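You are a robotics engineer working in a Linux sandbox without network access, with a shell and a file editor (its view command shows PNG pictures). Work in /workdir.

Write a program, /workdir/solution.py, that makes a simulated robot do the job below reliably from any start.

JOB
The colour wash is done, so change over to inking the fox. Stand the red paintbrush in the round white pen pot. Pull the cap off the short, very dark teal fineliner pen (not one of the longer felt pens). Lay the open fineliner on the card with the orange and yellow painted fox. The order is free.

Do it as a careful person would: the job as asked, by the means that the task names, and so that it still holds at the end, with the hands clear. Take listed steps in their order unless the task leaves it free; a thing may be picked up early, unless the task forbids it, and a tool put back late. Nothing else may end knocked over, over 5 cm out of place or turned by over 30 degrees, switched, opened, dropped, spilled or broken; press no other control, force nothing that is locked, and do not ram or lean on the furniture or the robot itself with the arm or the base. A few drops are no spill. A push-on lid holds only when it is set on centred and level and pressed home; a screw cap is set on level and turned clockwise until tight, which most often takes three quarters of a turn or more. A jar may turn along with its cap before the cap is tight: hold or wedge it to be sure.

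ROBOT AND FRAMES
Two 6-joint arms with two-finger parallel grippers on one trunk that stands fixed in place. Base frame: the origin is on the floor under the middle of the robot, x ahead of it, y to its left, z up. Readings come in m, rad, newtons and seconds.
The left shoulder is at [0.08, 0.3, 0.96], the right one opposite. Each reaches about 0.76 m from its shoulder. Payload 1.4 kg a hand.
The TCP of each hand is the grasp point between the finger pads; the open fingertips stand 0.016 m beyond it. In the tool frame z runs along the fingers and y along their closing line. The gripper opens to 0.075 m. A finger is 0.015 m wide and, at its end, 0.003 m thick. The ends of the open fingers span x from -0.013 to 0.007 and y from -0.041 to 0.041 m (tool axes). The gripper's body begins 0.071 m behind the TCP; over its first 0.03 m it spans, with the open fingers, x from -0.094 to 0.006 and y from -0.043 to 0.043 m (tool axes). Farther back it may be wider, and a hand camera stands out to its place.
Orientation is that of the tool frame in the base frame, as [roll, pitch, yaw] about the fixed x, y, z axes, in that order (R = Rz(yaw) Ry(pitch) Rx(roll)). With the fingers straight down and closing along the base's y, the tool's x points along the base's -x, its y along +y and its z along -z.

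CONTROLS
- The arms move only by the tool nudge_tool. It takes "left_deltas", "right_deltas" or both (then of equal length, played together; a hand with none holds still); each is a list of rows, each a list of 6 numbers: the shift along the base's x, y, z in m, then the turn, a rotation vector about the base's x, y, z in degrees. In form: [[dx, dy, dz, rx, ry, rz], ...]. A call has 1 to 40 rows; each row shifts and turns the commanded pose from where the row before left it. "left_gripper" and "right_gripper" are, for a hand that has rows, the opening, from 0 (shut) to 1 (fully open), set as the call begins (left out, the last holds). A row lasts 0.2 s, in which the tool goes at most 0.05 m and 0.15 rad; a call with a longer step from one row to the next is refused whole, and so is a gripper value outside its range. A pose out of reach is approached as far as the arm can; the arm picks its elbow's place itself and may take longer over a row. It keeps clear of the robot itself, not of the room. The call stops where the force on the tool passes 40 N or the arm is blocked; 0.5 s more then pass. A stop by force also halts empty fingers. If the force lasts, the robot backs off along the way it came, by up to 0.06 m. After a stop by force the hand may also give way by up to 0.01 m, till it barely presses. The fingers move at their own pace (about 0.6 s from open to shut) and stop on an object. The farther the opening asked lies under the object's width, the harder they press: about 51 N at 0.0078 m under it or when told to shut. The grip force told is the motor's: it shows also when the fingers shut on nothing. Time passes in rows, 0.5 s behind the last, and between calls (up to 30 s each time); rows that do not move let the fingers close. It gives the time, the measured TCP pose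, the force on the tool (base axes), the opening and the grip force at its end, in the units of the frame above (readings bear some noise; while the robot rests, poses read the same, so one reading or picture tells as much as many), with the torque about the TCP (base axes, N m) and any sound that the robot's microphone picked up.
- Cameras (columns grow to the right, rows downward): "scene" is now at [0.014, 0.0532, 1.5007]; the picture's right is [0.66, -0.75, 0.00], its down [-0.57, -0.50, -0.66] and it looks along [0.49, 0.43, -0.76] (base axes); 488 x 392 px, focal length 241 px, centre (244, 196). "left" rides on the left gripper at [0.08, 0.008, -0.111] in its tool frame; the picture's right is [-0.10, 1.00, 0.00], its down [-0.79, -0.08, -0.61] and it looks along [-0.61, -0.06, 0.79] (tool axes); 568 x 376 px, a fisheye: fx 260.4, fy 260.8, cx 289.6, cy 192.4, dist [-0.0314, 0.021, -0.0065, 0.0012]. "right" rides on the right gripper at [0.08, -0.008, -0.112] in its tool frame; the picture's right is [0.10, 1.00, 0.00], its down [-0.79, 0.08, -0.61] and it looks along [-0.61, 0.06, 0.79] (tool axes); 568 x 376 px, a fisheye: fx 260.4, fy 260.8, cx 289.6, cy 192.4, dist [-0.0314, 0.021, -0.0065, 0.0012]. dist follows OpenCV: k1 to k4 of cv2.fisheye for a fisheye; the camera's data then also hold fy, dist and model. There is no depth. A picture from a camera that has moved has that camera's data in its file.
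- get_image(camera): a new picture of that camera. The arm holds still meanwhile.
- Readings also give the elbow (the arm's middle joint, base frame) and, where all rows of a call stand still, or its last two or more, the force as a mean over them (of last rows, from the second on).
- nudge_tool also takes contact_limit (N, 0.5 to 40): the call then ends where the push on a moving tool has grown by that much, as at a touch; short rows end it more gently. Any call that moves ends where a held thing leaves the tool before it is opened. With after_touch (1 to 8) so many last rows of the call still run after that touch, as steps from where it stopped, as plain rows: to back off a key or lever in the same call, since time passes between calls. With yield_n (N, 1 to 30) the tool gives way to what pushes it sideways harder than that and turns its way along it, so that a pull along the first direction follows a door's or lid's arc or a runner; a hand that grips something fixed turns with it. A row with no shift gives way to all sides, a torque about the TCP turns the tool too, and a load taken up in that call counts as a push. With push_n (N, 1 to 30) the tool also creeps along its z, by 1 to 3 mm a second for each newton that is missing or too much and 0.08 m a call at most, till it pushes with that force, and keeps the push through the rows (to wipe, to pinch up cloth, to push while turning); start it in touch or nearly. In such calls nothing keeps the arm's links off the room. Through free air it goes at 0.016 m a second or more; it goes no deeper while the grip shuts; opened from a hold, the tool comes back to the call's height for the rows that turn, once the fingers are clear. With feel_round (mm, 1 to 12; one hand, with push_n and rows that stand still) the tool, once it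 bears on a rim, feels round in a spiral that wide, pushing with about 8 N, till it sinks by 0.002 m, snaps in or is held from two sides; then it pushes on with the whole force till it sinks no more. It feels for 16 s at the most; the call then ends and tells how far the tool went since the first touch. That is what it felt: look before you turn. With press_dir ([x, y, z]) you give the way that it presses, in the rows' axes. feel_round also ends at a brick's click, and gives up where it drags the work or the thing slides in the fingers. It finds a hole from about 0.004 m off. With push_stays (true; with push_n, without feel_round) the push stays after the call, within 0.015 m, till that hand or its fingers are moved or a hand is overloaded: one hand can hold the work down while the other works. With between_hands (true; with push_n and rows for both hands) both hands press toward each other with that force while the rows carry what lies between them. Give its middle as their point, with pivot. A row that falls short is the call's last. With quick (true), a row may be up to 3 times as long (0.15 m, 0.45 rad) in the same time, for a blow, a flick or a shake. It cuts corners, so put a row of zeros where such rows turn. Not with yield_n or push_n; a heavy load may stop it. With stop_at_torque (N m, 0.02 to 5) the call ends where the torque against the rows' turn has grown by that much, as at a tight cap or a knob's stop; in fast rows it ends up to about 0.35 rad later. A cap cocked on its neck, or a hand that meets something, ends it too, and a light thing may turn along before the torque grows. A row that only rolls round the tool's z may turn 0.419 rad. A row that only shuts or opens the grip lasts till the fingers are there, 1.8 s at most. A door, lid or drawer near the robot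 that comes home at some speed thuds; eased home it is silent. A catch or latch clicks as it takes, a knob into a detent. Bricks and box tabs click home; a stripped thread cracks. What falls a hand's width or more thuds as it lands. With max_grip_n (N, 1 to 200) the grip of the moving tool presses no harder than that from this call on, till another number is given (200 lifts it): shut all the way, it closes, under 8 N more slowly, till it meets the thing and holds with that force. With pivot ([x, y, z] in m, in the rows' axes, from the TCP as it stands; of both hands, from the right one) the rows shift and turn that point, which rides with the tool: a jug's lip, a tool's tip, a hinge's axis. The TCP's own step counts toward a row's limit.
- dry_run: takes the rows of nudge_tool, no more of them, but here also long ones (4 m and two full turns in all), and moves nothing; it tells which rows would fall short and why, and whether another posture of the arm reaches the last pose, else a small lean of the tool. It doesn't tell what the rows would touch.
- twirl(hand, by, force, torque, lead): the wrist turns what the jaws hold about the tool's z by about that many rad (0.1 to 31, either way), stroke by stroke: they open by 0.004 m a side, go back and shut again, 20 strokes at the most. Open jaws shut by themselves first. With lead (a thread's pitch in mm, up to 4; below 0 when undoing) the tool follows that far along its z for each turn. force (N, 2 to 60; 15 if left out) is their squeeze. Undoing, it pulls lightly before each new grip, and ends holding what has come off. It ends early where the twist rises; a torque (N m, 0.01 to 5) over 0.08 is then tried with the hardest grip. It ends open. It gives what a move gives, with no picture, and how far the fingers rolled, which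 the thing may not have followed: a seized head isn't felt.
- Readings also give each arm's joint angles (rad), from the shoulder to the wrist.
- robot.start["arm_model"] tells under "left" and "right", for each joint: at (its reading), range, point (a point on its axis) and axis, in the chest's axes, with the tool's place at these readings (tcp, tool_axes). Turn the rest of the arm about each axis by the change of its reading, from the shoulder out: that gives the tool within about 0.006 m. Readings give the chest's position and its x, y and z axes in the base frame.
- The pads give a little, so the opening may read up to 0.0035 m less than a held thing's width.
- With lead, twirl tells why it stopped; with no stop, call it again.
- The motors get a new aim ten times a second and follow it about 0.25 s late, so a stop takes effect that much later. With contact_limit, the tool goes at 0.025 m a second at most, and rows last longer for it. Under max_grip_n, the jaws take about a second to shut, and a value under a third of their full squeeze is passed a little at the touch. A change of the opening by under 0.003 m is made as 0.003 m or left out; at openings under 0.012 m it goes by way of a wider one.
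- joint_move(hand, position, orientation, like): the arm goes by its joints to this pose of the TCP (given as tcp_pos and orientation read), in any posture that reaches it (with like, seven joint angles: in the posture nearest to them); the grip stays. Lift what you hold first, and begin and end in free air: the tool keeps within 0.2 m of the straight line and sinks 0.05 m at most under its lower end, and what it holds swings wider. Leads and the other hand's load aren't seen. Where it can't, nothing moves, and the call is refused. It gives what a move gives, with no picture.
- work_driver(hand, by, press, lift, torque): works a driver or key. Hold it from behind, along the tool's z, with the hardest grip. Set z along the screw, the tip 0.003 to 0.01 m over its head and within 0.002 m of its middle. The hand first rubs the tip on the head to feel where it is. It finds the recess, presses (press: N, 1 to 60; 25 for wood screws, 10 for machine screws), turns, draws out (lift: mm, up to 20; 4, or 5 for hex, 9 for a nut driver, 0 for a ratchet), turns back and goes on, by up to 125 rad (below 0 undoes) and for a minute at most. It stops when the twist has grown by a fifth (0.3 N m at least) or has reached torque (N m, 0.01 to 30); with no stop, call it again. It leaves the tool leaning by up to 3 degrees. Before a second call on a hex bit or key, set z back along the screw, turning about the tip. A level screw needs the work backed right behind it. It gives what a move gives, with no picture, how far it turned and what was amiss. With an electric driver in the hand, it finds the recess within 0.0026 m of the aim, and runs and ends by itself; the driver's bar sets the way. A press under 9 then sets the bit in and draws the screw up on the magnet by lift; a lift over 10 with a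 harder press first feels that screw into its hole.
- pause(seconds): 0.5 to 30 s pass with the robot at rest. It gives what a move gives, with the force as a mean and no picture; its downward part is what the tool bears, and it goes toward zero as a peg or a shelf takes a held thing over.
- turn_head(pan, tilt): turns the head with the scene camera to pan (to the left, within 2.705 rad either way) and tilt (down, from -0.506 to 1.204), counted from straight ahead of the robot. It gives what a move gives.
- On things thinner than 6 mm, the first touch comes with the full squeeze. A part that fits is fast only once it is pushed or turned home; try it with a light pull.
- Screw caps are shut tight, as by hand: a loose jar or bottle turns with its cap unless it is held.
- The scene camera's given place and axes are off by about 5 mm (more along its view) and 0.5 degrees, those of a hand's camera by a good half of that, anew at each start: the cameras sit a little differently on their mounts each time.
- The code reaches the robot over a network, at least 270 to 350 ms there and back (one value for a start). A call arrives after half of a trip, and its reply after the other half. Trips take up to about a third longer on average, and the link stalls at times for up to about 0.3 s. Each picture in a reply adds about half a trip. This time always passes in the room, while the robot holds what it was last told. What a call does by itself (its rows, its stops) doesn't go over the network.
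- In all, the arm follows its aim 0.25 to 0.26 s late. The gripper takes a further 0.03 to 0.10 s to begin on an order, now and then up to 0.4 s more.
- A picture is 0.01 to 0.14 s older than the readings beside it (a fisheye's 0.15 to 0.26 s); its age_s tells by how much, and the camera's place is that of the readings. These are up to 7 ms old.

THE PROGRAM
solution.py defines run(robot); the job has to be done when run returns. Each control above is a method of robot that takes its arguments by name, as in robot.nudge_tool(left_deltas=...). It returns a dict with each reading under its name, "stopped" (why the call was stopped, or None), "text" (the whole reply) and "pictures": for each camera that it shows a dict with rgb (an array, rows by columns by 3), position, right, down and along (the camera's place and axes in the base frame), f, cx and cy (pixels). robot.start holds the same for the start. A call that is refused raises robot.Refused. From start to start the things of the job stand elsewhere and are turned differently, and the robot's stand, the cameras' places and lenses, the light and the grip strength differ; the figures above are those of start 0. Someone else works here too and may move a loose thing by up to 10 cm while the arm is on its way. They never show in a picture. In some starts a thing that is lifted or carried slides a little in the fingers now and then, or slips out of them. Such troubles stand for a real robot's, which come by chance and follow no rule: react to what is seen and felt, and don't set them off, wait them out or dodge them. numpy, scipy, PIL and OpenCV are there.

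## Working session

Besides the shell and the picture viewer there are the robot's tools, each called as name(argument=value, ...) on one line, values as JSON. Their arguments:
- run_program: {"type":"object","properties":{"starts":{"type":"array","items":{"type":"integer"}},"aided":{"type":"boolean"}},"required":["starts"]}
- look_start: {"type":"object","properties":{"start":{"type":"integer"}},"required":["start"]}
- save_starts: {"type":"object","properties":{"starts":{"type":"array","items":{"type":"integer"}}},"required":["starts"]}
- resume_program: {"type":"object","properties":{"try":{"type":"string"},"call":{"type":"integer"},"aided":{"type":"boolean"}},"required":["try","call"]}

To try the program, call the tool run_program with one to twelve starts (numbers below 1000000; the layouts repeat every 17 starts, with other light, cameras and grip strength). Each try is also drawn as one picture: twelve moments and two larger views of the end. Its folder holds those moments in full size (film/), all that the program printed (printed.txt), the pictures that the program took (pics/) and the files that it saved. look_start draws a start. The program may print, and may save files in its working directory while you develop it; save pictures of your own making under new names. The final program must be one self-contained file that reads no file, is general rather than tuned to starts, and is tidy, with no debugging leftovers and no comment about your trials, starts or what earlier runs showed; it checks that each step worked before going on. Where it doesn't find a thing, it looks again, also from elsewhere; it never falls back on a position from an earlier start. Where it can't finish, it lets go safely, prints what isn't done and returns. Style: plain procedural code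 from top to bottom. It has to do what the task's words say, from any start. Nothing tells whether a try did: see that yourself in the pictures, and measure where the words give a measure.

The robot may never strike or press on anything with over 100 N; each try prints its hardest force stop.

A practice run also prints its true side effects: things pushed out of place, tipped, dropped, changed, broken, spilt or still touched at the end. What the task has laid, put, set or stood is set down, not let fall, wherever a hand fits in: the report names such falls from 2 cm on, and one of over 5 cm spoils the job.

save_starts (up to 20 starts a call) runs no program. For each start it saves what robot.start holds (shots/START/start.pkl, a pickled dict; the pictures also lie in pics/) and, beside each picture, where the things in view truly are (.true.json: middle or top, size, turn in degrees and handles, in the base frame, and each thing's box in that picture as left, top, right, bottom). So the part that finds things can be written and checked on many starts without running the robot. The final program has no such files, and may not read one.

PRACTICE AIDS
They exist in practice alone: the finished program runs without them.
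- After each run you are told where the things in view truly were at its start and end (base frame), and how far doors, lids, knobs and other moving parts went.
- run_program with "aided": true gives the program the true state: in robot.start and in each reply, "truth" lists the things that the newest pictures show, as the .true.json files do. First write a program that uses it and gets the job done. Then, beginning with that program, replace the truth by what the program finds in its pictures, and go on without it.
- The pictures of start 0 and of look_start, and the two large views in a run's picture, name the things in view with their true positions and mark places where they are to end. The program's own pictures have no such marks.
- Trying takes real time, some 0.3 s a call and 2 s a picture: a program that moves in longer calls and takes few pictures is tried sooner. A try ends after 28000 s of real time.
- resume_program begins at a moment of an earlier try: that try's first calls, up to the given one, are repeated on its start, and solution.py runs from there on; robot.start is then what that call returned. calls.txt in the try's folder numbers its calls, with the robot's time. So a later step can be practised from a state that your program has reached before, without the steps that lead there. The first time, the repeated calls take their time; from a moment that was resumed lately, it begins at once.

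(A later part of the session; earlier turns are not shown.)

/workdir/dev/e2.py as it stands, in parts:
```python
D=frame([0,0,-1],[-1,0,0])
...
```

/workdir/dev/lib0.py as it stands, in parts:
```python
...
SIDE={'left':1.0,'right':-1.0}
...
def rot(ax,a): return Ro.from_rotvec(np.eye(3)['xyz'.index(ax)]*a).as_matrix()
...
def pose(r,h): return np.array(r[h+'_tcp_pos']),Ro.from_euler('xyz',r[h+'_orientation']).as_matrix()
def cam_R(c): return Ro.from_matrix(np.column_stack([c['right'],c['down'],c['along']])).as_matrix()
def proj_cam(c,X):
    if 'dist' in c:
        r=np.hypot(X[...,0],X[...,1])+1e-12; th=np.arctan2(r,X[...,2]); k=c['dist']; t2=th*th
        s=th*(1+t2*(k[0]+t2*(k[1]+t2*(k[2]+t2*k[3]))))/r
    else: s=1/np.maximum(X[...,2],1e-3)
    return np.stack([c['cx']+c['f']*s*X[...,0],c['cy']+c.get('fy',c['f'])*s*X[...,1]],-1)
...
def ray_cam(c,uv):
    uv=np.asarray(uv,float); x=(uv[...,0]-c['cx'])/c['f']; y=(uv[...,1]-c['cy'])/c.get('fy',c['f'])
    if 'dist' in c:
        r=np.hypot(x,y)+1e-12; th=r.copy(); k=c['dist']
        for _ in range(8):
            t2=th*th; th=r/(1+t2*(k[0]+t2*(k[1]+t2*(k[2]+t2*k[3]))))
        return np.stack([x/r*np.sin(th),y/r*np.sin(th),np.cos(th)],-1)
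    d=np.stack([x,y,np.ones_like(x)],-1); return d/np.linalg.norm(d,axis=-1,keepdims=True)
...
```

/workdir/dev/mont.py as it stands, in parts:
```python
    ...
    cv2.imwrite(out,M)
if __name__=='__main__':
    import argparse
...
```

View /workdir/tmp/a.png

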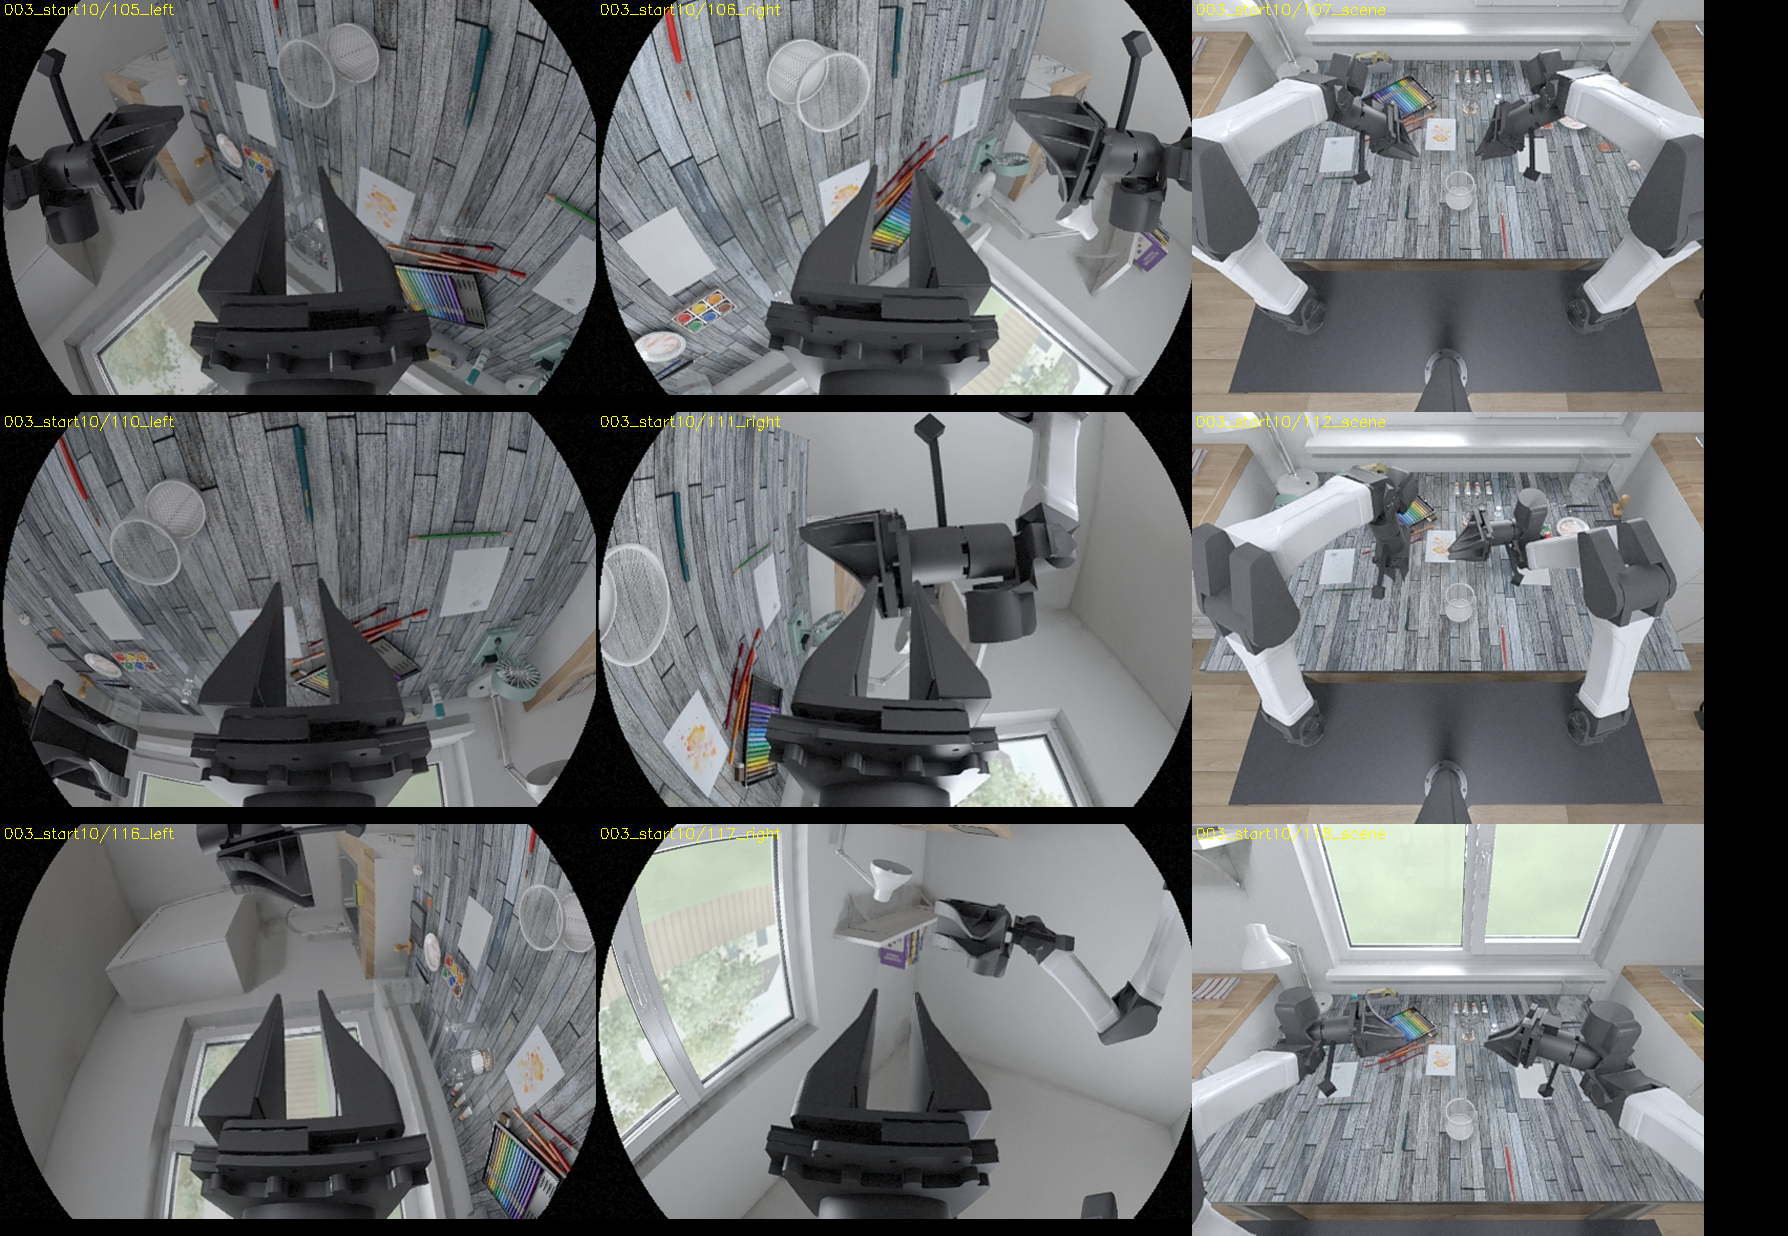

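```bash
cd /workdir/dev; cat > reg.py <<'E'
from lib0 import *
import json
from scipy.optimize import least_squares
def truth0(i):
    T={}
    for c in ['scene','left','right']:
        for t in json.load(open(f'/workdir/shots/{i%17}/pics/000_{c}.true.json'))['things']: T[t['name']]=t
    return T
def desk_T(i):
    """base = Rd @ desk + td, desk frame = base frame of layout 10"""
    A,B=truth0(10),truth0(i); n=[k for k in A if k in B and k!='pen pot']
    a=np.array([A[k]['centre'] for k in n]);b=np.array([B[k]['centre'] for k in n])
    Rd=rot('z',np.radians(B['fineliner']['yaw']+90)); td=(b-a@Rd.T).mean(0); td[2]=0
    return Rd,td
X0,X1,Y0,Y1=0.2,0.9,-0.65,0.65
def grid(res):
    x=np.arange(X0,X1-1e-9,res);y=np.arange(Y0,Y1-1e-9,res)
    return np.stack(list(np.meshgrid(x,y,indexing='ij'))+[np.full((len(x),len(y)),0.76)],-1)
def valid(c):
    m=np.ones(c['rgb'].shape[:2],np.uint8)
    g=cv2.GaussianBlur(c['rgb'].max(2).astype(np.float32),(0,0),2)
    if 'dist' in c:
        v,u=np.mgrid[:376,:568]; m[np.hypot(u-c['cx'],v-c['cy'])>275]=0
        m[265:,130:450]=0
    d=cv2.morphologyEx((g<45).astype(np.uint8),cv2.MORPH_OPEN,np.ones((7,7)))
    m[cv2.dilate(d,np.ones((7,7)))>0]=0
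    return m
def ortho(c,p,R,G,img=None):
    X=(G-p)@R; uv=proj_cam(c,X).astype(np.float32)
    img=c['rgb'] if img is None else img
    o=cv2.remap(img,uv[...,0],uv[...,1],cv2.INTER_LINEAR)
    m=cv2.remap(valid(c),uv[...,0],uv[...,1],cv2.INTER_NEAREST)>0
    d=np.linalg.norm(X,axis=-1)
    return o,m&(X[...,2]>0),d*d/(p[2]-0.76)/c['f']
def band(o,m,s):
    g=np.log(o.astype(np.float32).mean(2)+10);m=m.astype(np.float32)
    f=lambda s:cv2.GaussianBlur(g*m,(0,0),s)/(cv2.GaussianBlur(m,(0,0),s)+1e-4)
    return (f(s)-f(4*s))*m
def register(c,p,R,ref,refm,res,passes,sig=1.0,maxfoot=0.006,G=None):
    G=grid(res) if G is None else G
    for half,srch in passes:
        o,m,ft=ortho(c,p,R,G); m&=ft<maxfoot; b=band(o,m,sig); P=[];Q=[]
        for i in range(half,b.shape[0]-half,half):
            for j in range(half,b.shape[1]-half,half):
                if m[i-half:i+half,j-half:j+half].mean()<0.85 or refm[i-half:i+half,j-half:j+half].mean()<0.85: continue
                i0,j0=max(i-half-srch,0),max(j-half-srch,0)
                s=cv2.matchTemplate(ref[i0:i+half+srch,j0:j+half+srch],b[i-half:i+half,j-half:j+half],cv2.TM_CCOEFF_NORMED)
                a,d=np.unravel_index(s.argmax(),s.shape)
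                if s[a,d]<0.4 or a in(0,s.shape[0]-1) or d in(0,s.shape[1]-1): continue
                da=0.5*(s[a-1,d]-s[a+1,d])/(s[a-1,d]+s[a+1,d]-2*s[a,d]-1e-9);dd=0.5*(s[a,d-1]-s[a,d+1])/(s[a,d-1]+s[a,d+1]-2*s[a,d]-1e-9)
                P.append(G[i,j]);Q.append(G[i,j]+res*np.array([i0+a+da-i+half,j0+d+dd-j+half,0]))
        if len(P)<8: return p,R,len(P),9
        P=np.array(P);Q=np.array(Q);D=P-p
        def f(x):
            d=D@Ro.from_rotvec(x[3:]).as_matrix().T;pp=p+x[:3]
            return ((pp+d*((0.76-pp[2])/d[:,2:]))-Q)[:,:2].ravel()/res
        x=least_squares(f,np.zeros(6),loss='soft_l1',f_scale=1).x
        x=least_squares(f,x,loss='cauchy',f_scale=0.3).x
        e=np.median(np.abs(f(x)))*res*1000
        p=p+x[:3];R=Ro.from_rotvec(x[3:]).as_matrix()@R
    return p,R,len(P),e
def to_desk(c,i):
    Rd,td=desk_T(i); return Rd.T@(np.array(c['position'])-td),Rd.T@cam_R(c)
E
cat > mkmap.py <<'E'
from reg import *
res=0.002;G=grid(res)
C=[pickle.load(open(f'../shots/{i}/start.pkl','rb'))['pictures']['scene'] for i in range(17)]
P0=[to_desk(c,i) for i,c in enumerate(C)];P=list(P0)
o,m,_=ortho(C[10],*P[10],G)
for it in range(3):
    ref=band(o,m,1.0)
    for i in range(17):
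        p,R,n,e=register(C[i],*P[i],ref,m,res,[(16,14),(16,3)] if it==0 else [(16,5)],maxfoot=0.02);P[i]=(p,R)
    # remove common warp: mean displacement between reported and fitted poses
    pts=G[::30,::30].reshape(-1,3);pts=pts[(abs(pts[:,1])<0.4)&(pts[:,0]<0.75)];Q=[]
    for (p,R),(p0,R0) in zip(P,P0):
        d=(pts-p)@R@R0.T;Q.append(p0+d*((0.76-p0[2])/d[:,2:]))
    print('scatter',np.std(Q,0).mean(0));Q=np.mean(Q,0);print(it,np.abs(Q-pts).mean(0))
    for i in range(17):
        p,R=P[i]
        def f(x):
            d=(pts-p)@Ro.from_rotvec(x[3:]).as_matrix().T;pp=p+x[:3]
            return ((pp+d*((0.76-pp[2])/d[:,2:]))-Q)[:,:2].ravel()
        x=least_squares(f,np.zeros(6)).x;P[i]=(p+x[:3],Ro.from_rotvec(x[3:]).as_matrix()@R)
    O=[]
    for i in range(17):
        a,mm,_=ortho(C[i],*P[i],G);a=a.astype(np.float32);a*=100/np.median(a[50:200,250:400][mm[50:200,250:400]],0);a[~mm]=np.nan;O.append(a)
    o=np.nanmedian(O,0);m=~np.isnan(o[...,0]);o=np.nan_to_num(o)
for i in range(0,17,3): print(i,(P[i][0]-P0[i][0])*1000,np.degrees(Ro.from_matrix(P[i][1]@P0[i][1].T).as_rotvec()))
pickle.dump((o,m),open('map2.pkl','wb'))
ref=band(o,m,1.0);out=[]
for st in (10,27,8):
  L=pickle.load(open(f'../runs/003_start{st}/log.pkl','rb'))
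  for h in SIDE:
    for k,(name,kw,r,rd,tag) in enumerate(L):
        if name=='get_image' and kw['camera']==h and k<30:
            c=r['pictures'][h];p0,R0=to_desk(c,st)
            p,R,n,e=register(c,p0,R0,ref,m,res,[(16,20),(14,6),(12,3)],G=G)
            tp,tR=pose(rd,h);dR=R@R0.T;tt=p+dR@(tp-p0)
            out.append((c,p,R,e))
            if st!=8: print(st,h,k,n,round(e,2),'tcp err',np.round((tt-tp)*1000,1),'rot base',np.round(np.degrees(Ro.from_matrix(dR).as_rotvec()),1),'tool',np.round(tR.T@np.degrees(Ro.from_matrix(dR).as_rotvec()),1),np.round(tR.T@(tt-tp)*1000,1))
pickle.dump(out,open('hand.pkl','wb'))
E
time python3 mkmap.py 2>&1 | grep -v Warn
```

```text
scatter [0.0071 0.0057 0.    ]
0 [0.002  0.0056 0.    ]
scatter [0.0071 0.0057 0.    ]
1 [0. 0. 0.]
scatter [0.0071 0.0057 0.    ]
2 [0. 0. 0.]
0 [ 5.8275 -3.6302 10.6172] [-0.0743 -0.0307  0.2082]
3 [-6.456  -4.0367 -0.1358] [-0.1386  0.2677 -0.2209]
6 [-1.9711 -2.7406  3.5714] [ 0.4476 -0.2248 -0.0637]
9 [ 3.0278 -4.3711 -8.2686] [ 0.5387 -0.4456  0.3123]
12 [ 1.9381 -1.5747 -9.1586] [-0.3581 -0.2283  0.273 ]
15 [ 0.4755 -2.6647  3.4251] [-0.081  -0.0624  0.1321]
10 left 2 302 0.28 tcp err [ 3.7  4.  -0.5] rot base [ 0.2 -0.3 -1.7] tool [-0.2 -0.3  1.7] [-3.7  4.   0.5]
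10 left 5 479 0.28 tcp err [ 3.7  5.3 -0.8] rot base [ 0.4 -0.4 -1.5] tool [-0.4 -0.4  1.5] [-3.7  5.3  0.8]
10 left 8 195 0.25 tcp err [ 6.8  2.5 -0.3] rot base [ 0.5 -0.4 -1.5] tool [-0.6  0.2  1.5] [-1.3  7.1  0.3]
10 left 11 252 0.19 tcp err [-0.7  2.1  0.3] rot base [ 0.2 -0.4 -1.8] tool [ 0.2 -0.4  1.8] [-1.4  1.7 -0.3]
10 left 14 413 0.29 tcp err [2.5 5.  0.6] rot base [ 1.3 -0.3 -1.3] tool [-0.5 -0.3  1.7] [-2.6  5.   0.7]
10 left 17 341 0.32 tcp err [ 3.5  3.6 -3.2] rot base [ 0.6 -1.4 -1.4] tool [-0.5 -0.2  2. ] [-3.5  4.9  0.2]
10 left 20 308 0.21 tcp err [4.2 3.  0.6] rot base [ 0.1  0.1 -1.2] tool [-0.1 -0.5  1.1] [-4.2  2.9  0.9]
10 left 23 264 0.27 tcp err [ 1.5  3.3 -0.4] rot base [ 1.2 -0.  -1.5] tool [-0.3 -0.1  1.9] [-1.   3.3  1.2]
10 left 26 184 0.27 tcp err [4.5 2.1 1.7] rot base [ 1.5 -0.1 -1.1] tool [-0.1  0.6  1.7] [2.  4.7 1.2]
10 left 29 248 0.25 tcp err [ 3.9  3.9 -0.7] rot base [ 0.3 -0.3 -1.8] tool [-0.4 -0.3  1.8] [-3.9  3.9  0.7]
10 right 3 409 0.26 tcp err [2.3 7.8 3.4] rot base [0.7 2.1 0.7] tool [-0.7  2.1 -0.8] [-2.3  7.8 -3.4]
10 right 6 474 0.23 tcp err [1.9 2.3 3.2] rot base [-0.4  2.1  0.5] tool [ 0.4  2.1 -0.5] [-1.9  2.3 -3.2]
10 right 9 292 0.27 tcp err [ 0.4 -2.4  4.1] rot base [-1.   2.1  0.4] tool [-1.3  1.9 -0.4] [ 1.8 -1.5 -4.1]
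10 right 12 345 0.23 tcp err [5.1 6.6 2.7] rot base [0.6 1.8 0.8] tool [ 1.3  1.4 -0.8] [ 3.   7.8 -2.8]
10 right 15 439 0.25 tcp err [-0.7  1.  -2.4] rot base [-0.8  2.1  0.6] tool [ 0.5  2.1 -0.9] [1.8 0.9 1.8]
10 right 18 364 0.23 tcp err [2.8 2.4 5. ] rot base [0.4 1.7 0.8] tool [-0.4  1.9  0.4] [-2.8  5.  -2.3]
10 right 21 331 0.3 tcp err [4.3 4.4 2.4] rot base [-0.3  2.   0.4] tool [ 0.3  1.5 -1.3] [-4.3  2.7 -4.1]
10 right 24 363 0.34 tcp err [-1.8  6.  -2.6] rot base [-0.3  2.5  0.8] tool [-0.1  2.5 -0.9] [2.8 6.  1.3]
10 right 27 249 0.3 tcp err [-1.6 -2.5 -4.4] rot base [-1.4  2.6  0.4] tool [-2.6  1.  -1.1] [2.6 3.7 2.7]
27 left 2 433 0.28 tcp err [ 5.7  1.7 -6.6] rot base [ 0.  -0.4 -1.5] tool [-0.  -0.4  1.5] [-5.8  1.7  6.5]
27 left 5 512 0.25 tcp err [ 5.6  1.9 -6.7] rot base [ 0.1 -0.4 -1.5] tool [-0.1 -0.4  1.5] [-5.6  1.9  6.7]
27 left 8 276 0.24 tcp err [ 4.6 -0.7 -6.2] rot base [ 0.3 -0.3 -1.4] tool [-0.4  0.1  1.4] [-2.9  3.6  6.2]
27 left 11 348 0.22 tcp err [ 3.7  2.7 -5.6] rot base [ 0.2 -0.6 -1.7] tool [ 0.4 -0.4  1.7] [-4.2 -1.9  5.6]
27 left 14 460 0.3 tcp err [ 7.   1.8 -3.9] rot base [ 0.9 -0.4 -1.3] tool [-0.2 -0.4  1.6] [-4.2  1.8  6.9]
27 left 17 399 0.32 tcp err [ 5.5 -2.2 -5.5] rot base [ 0.4 -1.4 -1.3] tool [-0.3 -0.2  1.9] [-5.3  1.8  5.7]
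27 left 20 386 0.22 tcp err [ 6.4  2.7 -6.3] rot base [-0.1 -0.1 -1.2] tool [ 0.1 -0.6  1. ] [-6.4 -0.7  6.8]
27 left 23 369 0.24 tcp err [ 5.9  0.6 -4.5] rot base [ 0.9 -0.1 -1.5] tool [-0.1 -0.1  1.8] [-2.9  0.5  6.9]
27 left 26 243 0.27 tcp err [ 4.9  0.5 -4.9] rot base [ 1.3  0.1 -1.1] tool [0.1 0.4 1.6] [0.5 1.2 6.8]
27 left 29 308 0.28 tcp err [ 5.5  0.9 -6.5] rot base [ 0.2 -0.4 -1.8] tool [-0.2 -0.3  1.8] [-5.6  1.   6.5]
27 right 3 410 0.23 tcp err [-0.8  4.   6.2] rot base [0.8 1.8 0.4] tool [-0.8  1.8 -0.4] [ 0.9  4.  -6.1]
27 right 6 508 0.23 tcp err [-1.4 -1.7  6.5] rot base [-0.3  1.8  0.2] tool [ 0.3  1.8 -0.1] [ 1.4 -1.6 -6.5]
27 right 9 306 0.24 tcp err [ 2.  -6.9  6.5] rot base [-0.9  2.1  0.1] tool [-1.3  1.8 -0.1] [ 4.8 -5.3 -6.5]
27 right 12 356 0.22 tcp err [0.  8.2 5.8] rot base [0.3 1.6 0.4] tool [ 1.2  1.1 -0.5] [ 7.   4.2 -5.8]
27 right 15 445 0.25 tcp err [-5.  -2.6 -2.1] rot base [-0.6  1.9  0.3] tool [ 0.4  1.9 -0.6] [ 5.4 -2.7 -0.7]
27 right 18 374 0.24 tcp err [-0.5 -2.   4.6] rot base [0.5 1.7 0.4] tool [-0.5  1.5  0.7] [ 0.4  1.3 -4.8]
27 right 21 350 0.3 tcp err [0.8 2.6 6.9] rot base [-0.2  1.6  0.2] tool [ 0.2  1.3 -0.9] [-0.8 -1.1 -7.3]
27 right 24 381 0.33 tcp err [-5.9  2.4 -1.9] rot base [-0.2  2.3  0.5] tool [-0.1  2.3 -0.6] [ 6.   2.4 -1.3]
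27 right 27 256 0.25 tcp err [ 0.8 -5.4 -0.3] rot base [-1.1  2.7  0.2] tool [-2.7  0.9 -0.8] [ 5.4 -0.6  0.7]
real	0m31.005s
user	0m30.196s
sys	0m1.141s
```

```bash
cd /workdir/dev; cat > fing.py <<'E'
from reg import *
from mont import mont
# background-free view of the open fingers, and side views re-projected in the other hand's tool plane
L=pickle.load(open('../runs/003_start10/log.pkl','rb'))
P=[(k,kw['camera'],r['pictures'][kw['camera']],rd) for k,(n,kw,r,rd,t) in enumerate(L) if n=='get_image']
ims=[]
a=np.median([c['rgb'] for k,h,c,rd in P if h=='left' and rd['left_grip_width']>0.07],0).astype(np.uint8)[120:376,110:480,::-1]
a=cv2.resize((255*(a/255.)**0.5).astype(np.uint8),None,fx=3,fy=3,interpolation=cv2.INTER_CUBIC)
o,m=pickle.load(open('map2.pkl','rb'));ref=band(o,m,1.0)
k,h,c,rd=P[-5];print(k,h)
p,R,n,e=register(c,*to_desk(c,10),ref,m,0.002,[(16,20),(14,6),(12,3)]);print(n,e)
tp,tR=pose(rd,'left')
x,z=np.meshgrid(np.arange(-0.14,0.12,0.0004),np.arange(-0.275,0.032,0.0004))
W=tp+np.stack([x,0*x-0.012,z],-1)@tR.T+[0.003,0.003,0]
uv=proj_cam(c,(W-p)@R).astype(np.float32)
b=cv2.remap(c['rgb'],uv[...,0],uv[...,1],cv2.INTER_CUBIC)[...,::-1];b=(255*(b/255.)**0.5).astype(np.uint8).copy()
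for xx in np.arange(-0.14,0.12,0.02):
    for zz in np.arange(-0.26,0.03,0.02): cv2.circle(b,(int((xx+0.14)/0.0004),int((zz+0.275)/0.0004)),3 if abs(xx)+abs(zz)<1e-6 else 1,(0,0,255),-1)
cv2.imwrite('../tmp/a.png',np.hstack([a,b[:768]]))
E
python3 fing.py
```

```text
91 right
300 0.21548228990782292
```

View /workdir/tmp/a.png

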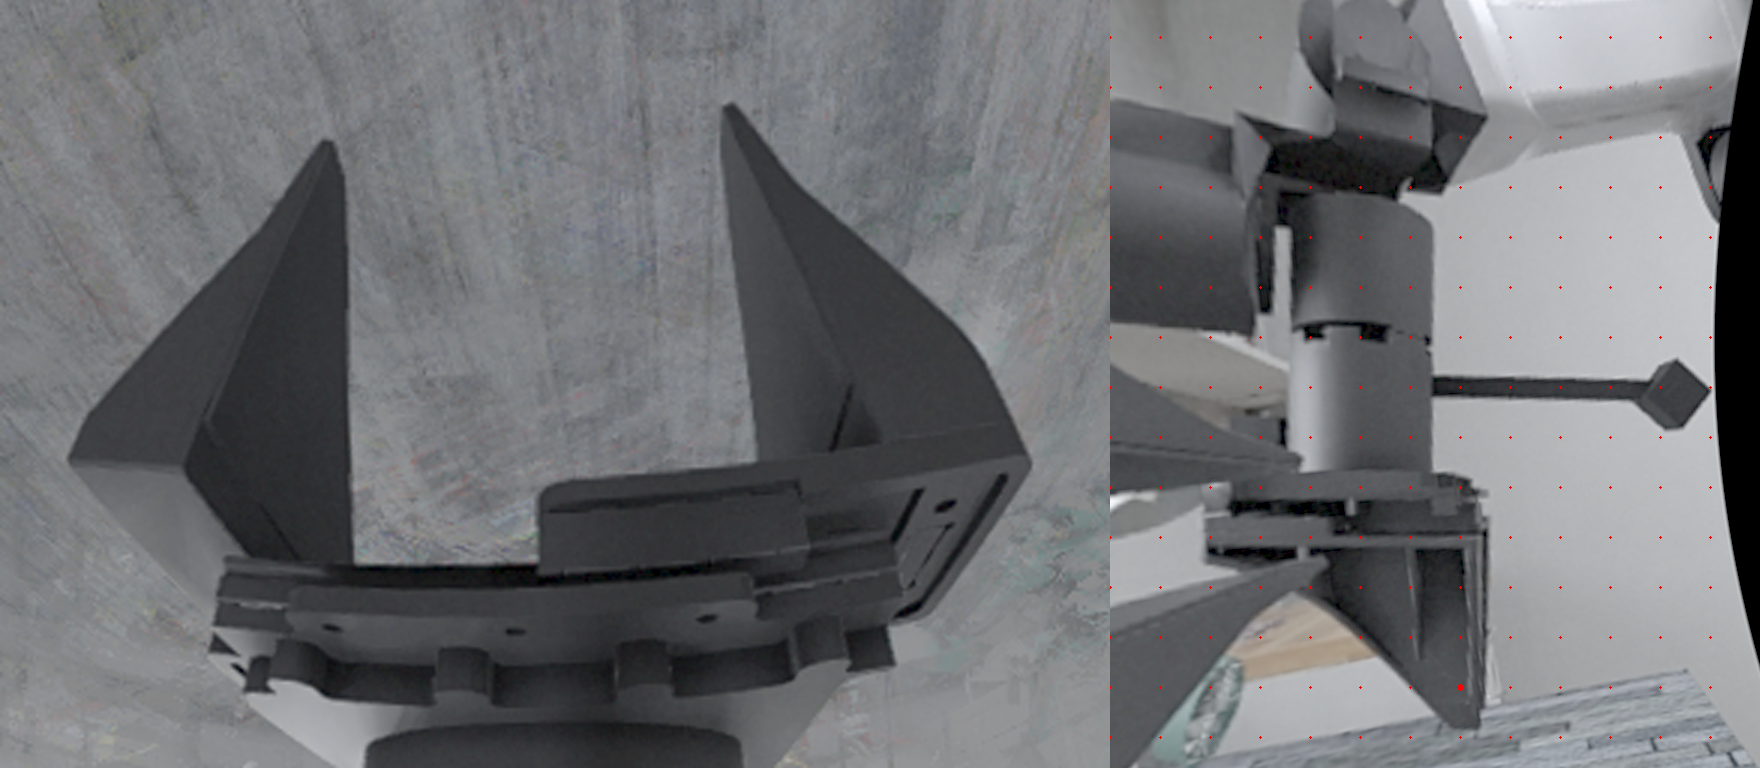

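```bash
cd /workdir/dev; cat > mount.py <<'E'
from reg import *
from scipy.optimize import minimize
from scipy.ndimage import map_coordinates
def edges(par,w):
    # per finger: inner slanted edge, tip, outer edge; each point with outward direction
    xt,zt,y0,y1,y2,y3,y4,yi=par
    P=[];N=[]
    for s in (-1,1):
        for t in np.linspace(0.05,1,14): P.append([-0.045*t,s*(w/2+yi),0.016-0.045*t]);N.append([0,-s,0])
        zs=np.linspace(0.013,-0.045,24)
        for z in zs: P.append([xt,s*(w/2+np.interp(z,[-0.045,-0.03,-0.015,0,0.016],[y4,y3,y2,y1,y0])),z]);N.append([0,s,0])
        for k in range(6): P.append([xt,s*(w/2+0.001+0.0002*k),zt]);N.append([0.8,0,0.6])
    return np.array(P),np.array(N)
def prep(c,rd,h):
    tp,tR=pose(rd,h);p=tR.T@(np.array(c['position'])-tp);R=tR.T@cam_R(c)
    g=cv2.GaussianBlur(c['rgb'].astype(np.float32).mean(2),(0,0),0.7)
    return c,g,p,R,rd[h+'_grip_width']
def score(d,par,off,gap=0.0006):
    c,g,p,R,w=d;P,N=edges(par,w);off=np.atleast_2d(off)
    v=[]
    for s in (1,-1):
        uv=proj_cam(c,(P+s*gap*N-(p+off)[:,None])@R);v.append(map_coordinates(g,[uv[...,1],uv[...,0]],order=1))
    return np.tanh((v[0]-v[1])/60).mean(-1)
def fit(d,par):
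    best=np.zeros(3)
    for span,n,gap in((0.012,21,0.0012),(0.002,11,0.0006),(0.0004,9,0.0006)):
        g=np.linspace(-span,span,n);O=best+np.stack(np.meshgrid(g,g,g*1.6),-1).reshape(-1,3)@d[3].T
        s=score(d,par,O,gap);best=O[s.argmax()]
    return best,s.max()
if __name__=='__main__':
    D=[]
    for i in range(17):
        s=pickle.load(open(f'../shots/{i}/start.pkl','rb'))
        for h in SIDE: D.append(prep(s['pictures'][h],s,h))
    print(np.mean([d[2] for d in D[::2]],0),np.std([d[2] for d in D[::2]],0),np.mean([d[2] for d in D[1::2]],0))
    c,g,p,R,w=D[20]
    for u,v in [(730,102),(737,106),(800,183),(900,270),(975,345),(1030,460),(328,140),(320,145),(270,215),(160,335),(88,415),(70,460)]:
        d=R@ray_cam(c,[110+(u+.5)/3-.5,120+(v+.5)/3-.5]);print(p+d*(0.007-p[0])/d[0])
    par=np.array([0.007,0.016,0.003,0.008,0.0145,0.021,0.0265,0])
    for it in range(4):
        F=[fit(d,par) for d in D];O=np.array([f[0] for f in F])
        print(it,O.mean(0)*1000,np.array([o@d[3] for o,d in zip(O,D)]).std(0)*1000,np.mean([f[1] for f in F]),min(f[1] for f in F))
        r=minimize(lambda x:-np.mean([score(d,np.r_[par[:2],x/1000,0],o)[0] for d,o in zip(D,O)]),par[2:7]*1000,method='Powell',options={'xtol':0.02,'maxfev':300},bounds=[(v*1000-3,v*1000+3) for v in par[2:7]])
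        par[2:7]=r.x/1000;print(par,r.fun)
    for st in (10,27,8):
        L=pickle.load(open(f'../runs/003_start{st}/log.pkl','rb'))
        for h in SIDE:
            O=np.array([fit(prep(r['pictures'][h],rd,h),par)[0] for n,kw,r,rd,t in L if n=='get_image' and kw['camera']==h])*1000
            print(st,h,np.median(O[:13],0),O[:13].std(0),np.median(O[13:],0),O[13:].std(0))
E
time python3 mount.py
```

```text
[ 0.0799  0.0079 -0.1119] [0.0007 0.0007 0.0002] [ 0.0799 -0.0077 -0.1117]
[0.007 0.036 0.015]
[0.007  0.037  0.0134]
[ 0.007   0.0423 -0.0123]
[ 0.007   0.0518 -0.0349]
[ 0.007   0.0576 -0.0507]
[ 0.007   0.0579 -0.0698]
[ 0.007  -0.0415  0.0136]
[ 0.007  -0.0428  0.0121]
[ 0.007  -0.047  -0.0096]
[ 0.007 -0.058 -0.038]
[ 0.007  -0.0648 -0.054 ]
[ 0.007  -0.0645 -0.0621]
0 [3.2227 0.8904 7.9078] [2.3638 2.1147 3.728 ] 0.3436243 0.23130688
[0.007  0.016  0.0057 0.0083 0.0143 0.0208 0.0263 0.    ] -0.3851447
1 [3.4809 0.939  7.1025] [2.3955 2.2975 3.8445] 0.38759702 0.25374433
[0.007  0.016  0.0057 0.0084 0.0143 0.0208 0.0263 0.    ] -0.3878023
2 [3.4749 0.9419 7.1154] [2.3968 2.2964 3.8525] 0.3878185 0.25399992
[0.007  0.016  0.0057 0.0084 0.0143 0.0208 0.0263 0.    ] -0.3878325
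3 [3.4749 0.9419 7.1154] [2.3968 2.2964 3.8525] 0.3878325 0.25398514
[0.007  0.016  0.0057 0.0084 0.0143 0.0208 0.0263 0.    ] -0.38783357
10 left [2.5935 3.1779 6.8958] [0.3714 0.3104 0.6651] [2.6983 3.2967 8.1742] [2.6071 0.4707 4.0301]
10 right [4.0791 2.9798 3.8902] [0.7292 0.5597 2.0714] [4.9791 2.7711 3.6421] [3.0443 0.4863 3.958 ]
27 left [ 0.9522  0.1059 12.9224] [0.8297 0.4919 1.9633] [ 1.6805  0.3489 12.5595] [2.6808 0.3431 3.0756]
27 right [ 7.4845 -1.0112  1.6276] [0.5541 0.7722 1.7321] [ 8.8608 -1.0736 -0.0436] [3.3251 0.6488 4.9107]
8 left [ 2.0355 -1.9772  7.7313] [0.8073 0.2757 1.8363] [ 3.2294 -2.0925  8.1997] [3.3584 0.5606 4.3807]
8 right [ 2.9858  2.493  12.8826] [0.7589 0.1926 1.1209] [ 2.7839  2.5203 15.05  ] [5.1257 0.4986 6.798 ]
real	0m45.343s
user	0m41.664s
sys	0m3.734s
```

```bash
cd /workdir/dev; cat > mount2.py <<'E'
from mount import *
ims=[]
y,z=np.meshgrid(np.arange(-0.075,0.075,0.00025),np.arange(0.03,-0.07,-0.00025))
for h in SIDE:
  row=[]
  for st in (10,27,8):
    L=pickle.load(open(f'../runs/003_start{st}/log.pkl','rb'))
    D=[prep(r['pictures'][h],rd,h) for n,kw,r,rd,t in L if n=='get_image' and kw['camera']==h]
    g=np.median([d[0]['rgb'].mean(2) for d in D[:13]],0).astype(np.float32);c,_,p,R,w=D[0]
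    print(st,h,np.mean([d[2] for d in D],0),np.std([d[2] for d in D],0))
    uv=proj_cam(c,(np.stack([0*y+0.007,y,z],-1)-p)@R).astype(np.float32)
    o=cv2.remap(g,uv[...,0],uv[...,1],cv2.INTER_CUBIC)
    g2=[d for d in D if abs(d[4]-0.01)<0.001][0][0]['rgb'].mean(2).astype(np.float32)
    o2=cv2.remap(g2,uv[...,0],uv[...,1],cv2.INTER_CUBIC)
    o[:,200:400]=o2[:,200:400]
    o=cv2.cvtColor((255*(np.clip(o,0,255)/255)**0.5).astype(np.uint8),cv2.COLOR_GRAY2BGR)
    for yy in(-0.0375,0.0375,0):
        for zz in (0.016,0,-0.02,-0.04): cv2.circle(o,(int((yy+0.075)/0.00025),int((0.03-zz)/0.00025)),2,(0,0,255),-1)
    row.append(o)
  ims.append(np.hstack(row))
cv2.imwrite('../tmp/a.png',np.vstack(ims))
E
python3 mount2.py
```

```text
10 left [ 0.0806  0.0075 -0.1118] [0.0003 0.0002 0.0002]
27 left [ 0.0804  0.007  -0.1119] [0.0004 0.0004 0.0004]
8 left [ 0.0803  0.0084 -0.1119] [0.0003 0.0003 0.0002]
10 right [ 0.0808 -0.0079 -0.1118] [0.0003 0.0004 0.0002]
27 right [ 0.0806 -0.0085 -0.1112] [0.0004 0.0006 0.0003]
8 right [ 0.0798 -0.0069 -0.1115] [0.0005 0.0003 0.0005]
```

View /workdir/tmp/a.png

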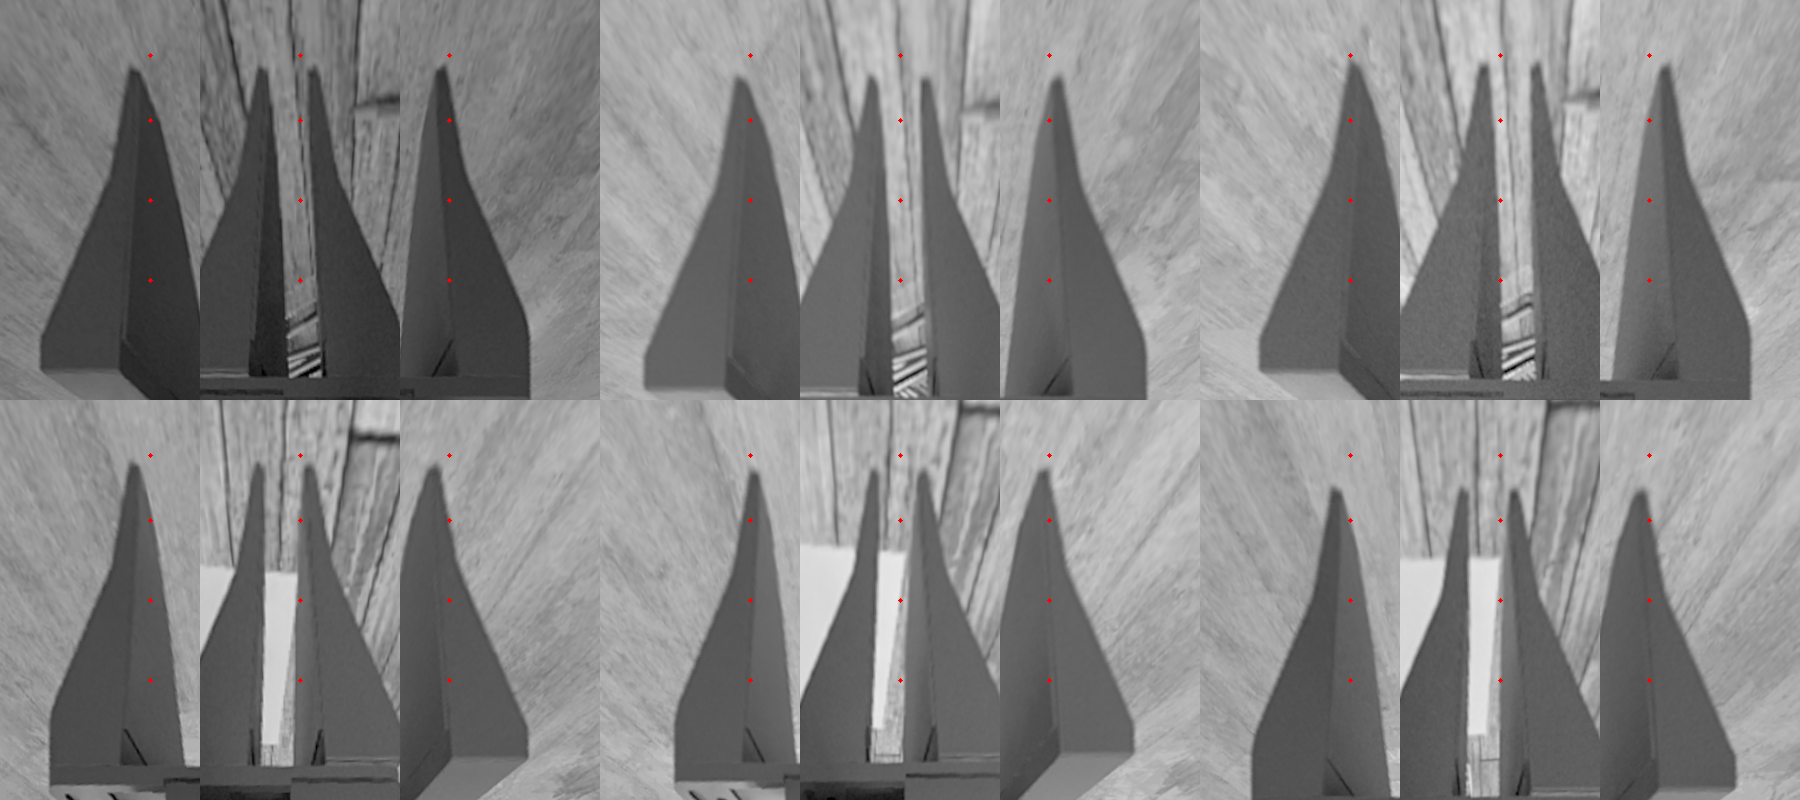

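```bash
cd /workdir/dev; cat > mount3.py <<'E'
from reg import *
from scipy.ndimage import map_coordinates
from mount import prep
def edges(par,w):
    K=par.reshape(-1,3)/1000  # tip outer, kink, base, inner a, inner b
    P=[];T=[]
    for s in (-1,1):
        tipin=K[0]*[1,0,1]
        for a,b,ts in ((K[4],K[3],np.linspace(0,0.9,12)),(tipin,K[0],[0.35,0.45,0.55,0.65]),(K[0],K[1],np.linspace(0.1,0.85,10)),(K[1],K[2],np.linspace(0.15,0.9,12))):
            for t in ts:
                P.append((a+(b-a)*t+[0,w/2,0])*[1,s,1]);T.append((b-a)*[1,s,1]*s)
    return np.array(P),np.array(T)
def pn(d,par,off):
    c,g,p,R,w=d;P,T=edges(par,w)
    R=R@Ro.from_rotvec(off[3:]/1000).as_matrix()
    a=proj_cam(c,(P-p-off[:3]/1000)@R);t=proj_cam(c,(P+0.01*T-p-off[:3]/1000)@R)-a;t/=np.linalg.norm(t,axis=1,keepdims=True)
    return a,np.c_[t[:,1],-t[:,0]]
def meas(d,par,off,rng):
    a,n=pn(d,par,off);s=np.arange(-rng-1,rng+1.01,0.1)
    uv=a[:,None]+n[:,None]*s[:,None];v=map_coordinates(d[1],[uv[...,1],uv[...,0]],order=3)
    gr=(v[:,20:]-v[:,:-20])/(v[:,20:]+v[:,:-20]+60);k=gr.argmax(1)
    return a+n*s[k+10,None],np.clip(gr.max(1)*5,0,1)
G=[]
for i in range(17):
    s=pickle.load(open(f'../shots/{i}/start.pkl','rb'))
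    for h in SIDE: G.append([prep(s['pictures'][h],s,h)])
for st in (10,27,8):
    L=pickle.load(open(f'../runs/003_start{st}/log.pkl','rb'))
    for h in SIDE: G.append([prep(r['pictures'][h],rd,h) for n,kw,r,rd,t in L if n=='get_image' and kw['camera']==h][7:])
NR=[Ro.from_matrix([d[3] for g in G[k::2] for d in g[:1]]).mean().as_matrix() for k in (0,1)];print(NR,[Ro.from_matrix(r).as_rotvec() for r in NR])
G=[[(d[0],d[1],np.array([0.08,0.0078*(1-2*(k%2)),-0.1118]),NR[k%2],d[4]) for d in g] for k,g in enumerate(G)]
par=np.array([4,3,15, 5,8,-14, 6,28,-52, -1,0,15, -46,0,-30.])
def coarse(d):
    c,g,p,R,w=d;P,T=edges(par,w);a,n=pn(d,par,np.zeros(6));s=np.linspace(-0.009,0.009,19)
    O=np.stack(np.meshgrid(s,s,s*1.6),-1).reshape(-1,3)@R.T
    uv=proj_cam(c,(P-(p+O)[:,None])@R);f=lambda u:map_coordinates(g,[u[...,1],u[...,0]],order=1)
    A,B=f(uv+2*n),f(uv-2*n);return np.r_[O[((A-B)/(A+B+60)).mean(1).argmax()]*1000,0,0,0]
O=np.array([coarse(g[0]) for g in G]);print(O.mean(0),O.std(0))
p0=par.copy()
for it,rng in enumerate((5,4,3,2,2,1.5)):
    M=[[meas(d,par,o,rng) for d in g] for g,o in zip(G,O)]
    def res(k,par,o):
        out=[]
        for d,(q,wt) in zip(G[k],M[k]):
            a,n=pn(d,par,o);out.append(((q-a)*n).sum(1)*wt)
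        return np.concatenate(out)
    n=len(G);H=np.zeros((15+6*n,)*2);b=np.zeros(15+6*n);E=[]
    for k in range(n):
        x=np.r_[par,O[k]];r=res(k,par,O[k]);E.append(np.median(abs(r)))
        J=np.array([(res(k,(x+e)[:15],(x+e)[15:])-r)/0.01 for e in np.eye(21)*0.01]).T;W=1/(1+(r/0.5)**2)/0.5**2
        ix=np.r_[:15,15+6*k:21+6*k];H[np.ix_(ix,ix)]+=J.T@(J*W[:,None]);b[ix]-=J.T@(W*r)
    pr=np.r_[np.full(15,1/20.**2),np.tile([1/9,1/9,1/9,1/25,1/25,1/25],n)];pr[[8,11,14]]=10
    x=np.linalg.solve(H+np.diag(pr),b-pr*np.r_[par-p0,O.ravel()]);par=par+x[:15];O=O+x[15:].reshape(-1,6)
    print(it,np.round(par,1),np.mean(E),np.max(E))
print(O.mean(0),O.std(0));print(O[-6:]);print(O[[20,21,16,17]])
E
time python3 mount3.py
```

```text
[array([[-0.0978, -0.7869, -0.6092],
       [ 0.9952, -0.0773, -0.0599],
       [ 0.0001, -0.6122,  0.7907]]), array([[ 0.097 , -0.7868, -0.6096],
       [ 0.9953,  0.0767,  0.0593],
       [ 0.0001, -0.6125,  0.7905]])] [array([-0.4964, -0.5477,  1.6019]), array([-0.5337, -0.4844,  1.4158])]
[-0.8182  0.9605  1.9661  0.      0.      0.    ] [2.3753 2.0864 4.3152 0.     0.     0.    ]
0 [  5.4   2.7  14.4   6.4   7.6 -15.8   4.5  27.2 -52.   -6.    0.1  15.  -42.4   0.9 -30. ] 1.1824799256771688 1.5316623330116186
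1 [  5.3   2.7  15.1   6.1   7.4 -13.7   5.6  24.5 -52.   -6.8   0.1  15.  -43.5   1.4 -30. ] 0.37575815094634973 0.7360543429851456
2 [  5.4   2.7  15.2   5.8   7.4 -12.5   5.9  24.  -52.   -6.5  -0.1  15.  -44.6   1.7 -30. ] 0.18816953962668959 0.3000000000000215
3 [  5.4   2.7  15.2   5.8   7.3 -12.2   5.9  23.9 -52.   -6.3  -0.1  15.  -45.2   1.9 -30. ] 0.14125848218798762 0.200000000000012
4 [  5.4   2.7  15.2   5.8   7.3 -12.1   5.9  23.9 -52.   -6.1  -0.2  15.  -45.6   2.  -30. ] 0.13484712311998223 0.20000000000000975
5 [  5.4   2.7  15.2   5.8   7.3 -12.1   5.9  23.9 -52.   -6.   -0.2  15.  -45.8   2.  -30. ] 0.1322280949261056 0.1999999999999943
[ 0.0022  0.664   0.0274 -0.0676  2.6659  0.3304] [2.341  1.9119 3.2089 2.3683 3.0451 2.4288]
[[-0.4639  2.238  -0.3774  1.7965  1.7074  2.1022]
 [ 1.2291  1.7568 -4.2562  2.4147  6.9762  0.2516]
 [-2.4739 -1.1477  5.9565  0.9129  2.2091 -1.5537]
 [ 4.7958 -2.1503 -5.7341 -0.4993  6.5579  5.1408]
 [-0.8387 -1.7516  1.6367 -4.7884  0.5007 -3.8602]
 [-0.5984  2.2627  4.701   3.2948 11.428   1.3901]]
[[-0.592   2.4122 -0.2491  2.3325  0.2523  1.8239]
 [ 1.3525  2.1325 -4.3932  1.8741  4.4635  1.8916]
 [-1.0727 -1.2939  1.7113 -3.1494 -2.6345 -2.7316]
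 [-0.1652  3.3689  4.4632  0.2211  4.2208  5.7347]]
real	0m16.912s
user	0m16.537s
sys	0m0.552s
```

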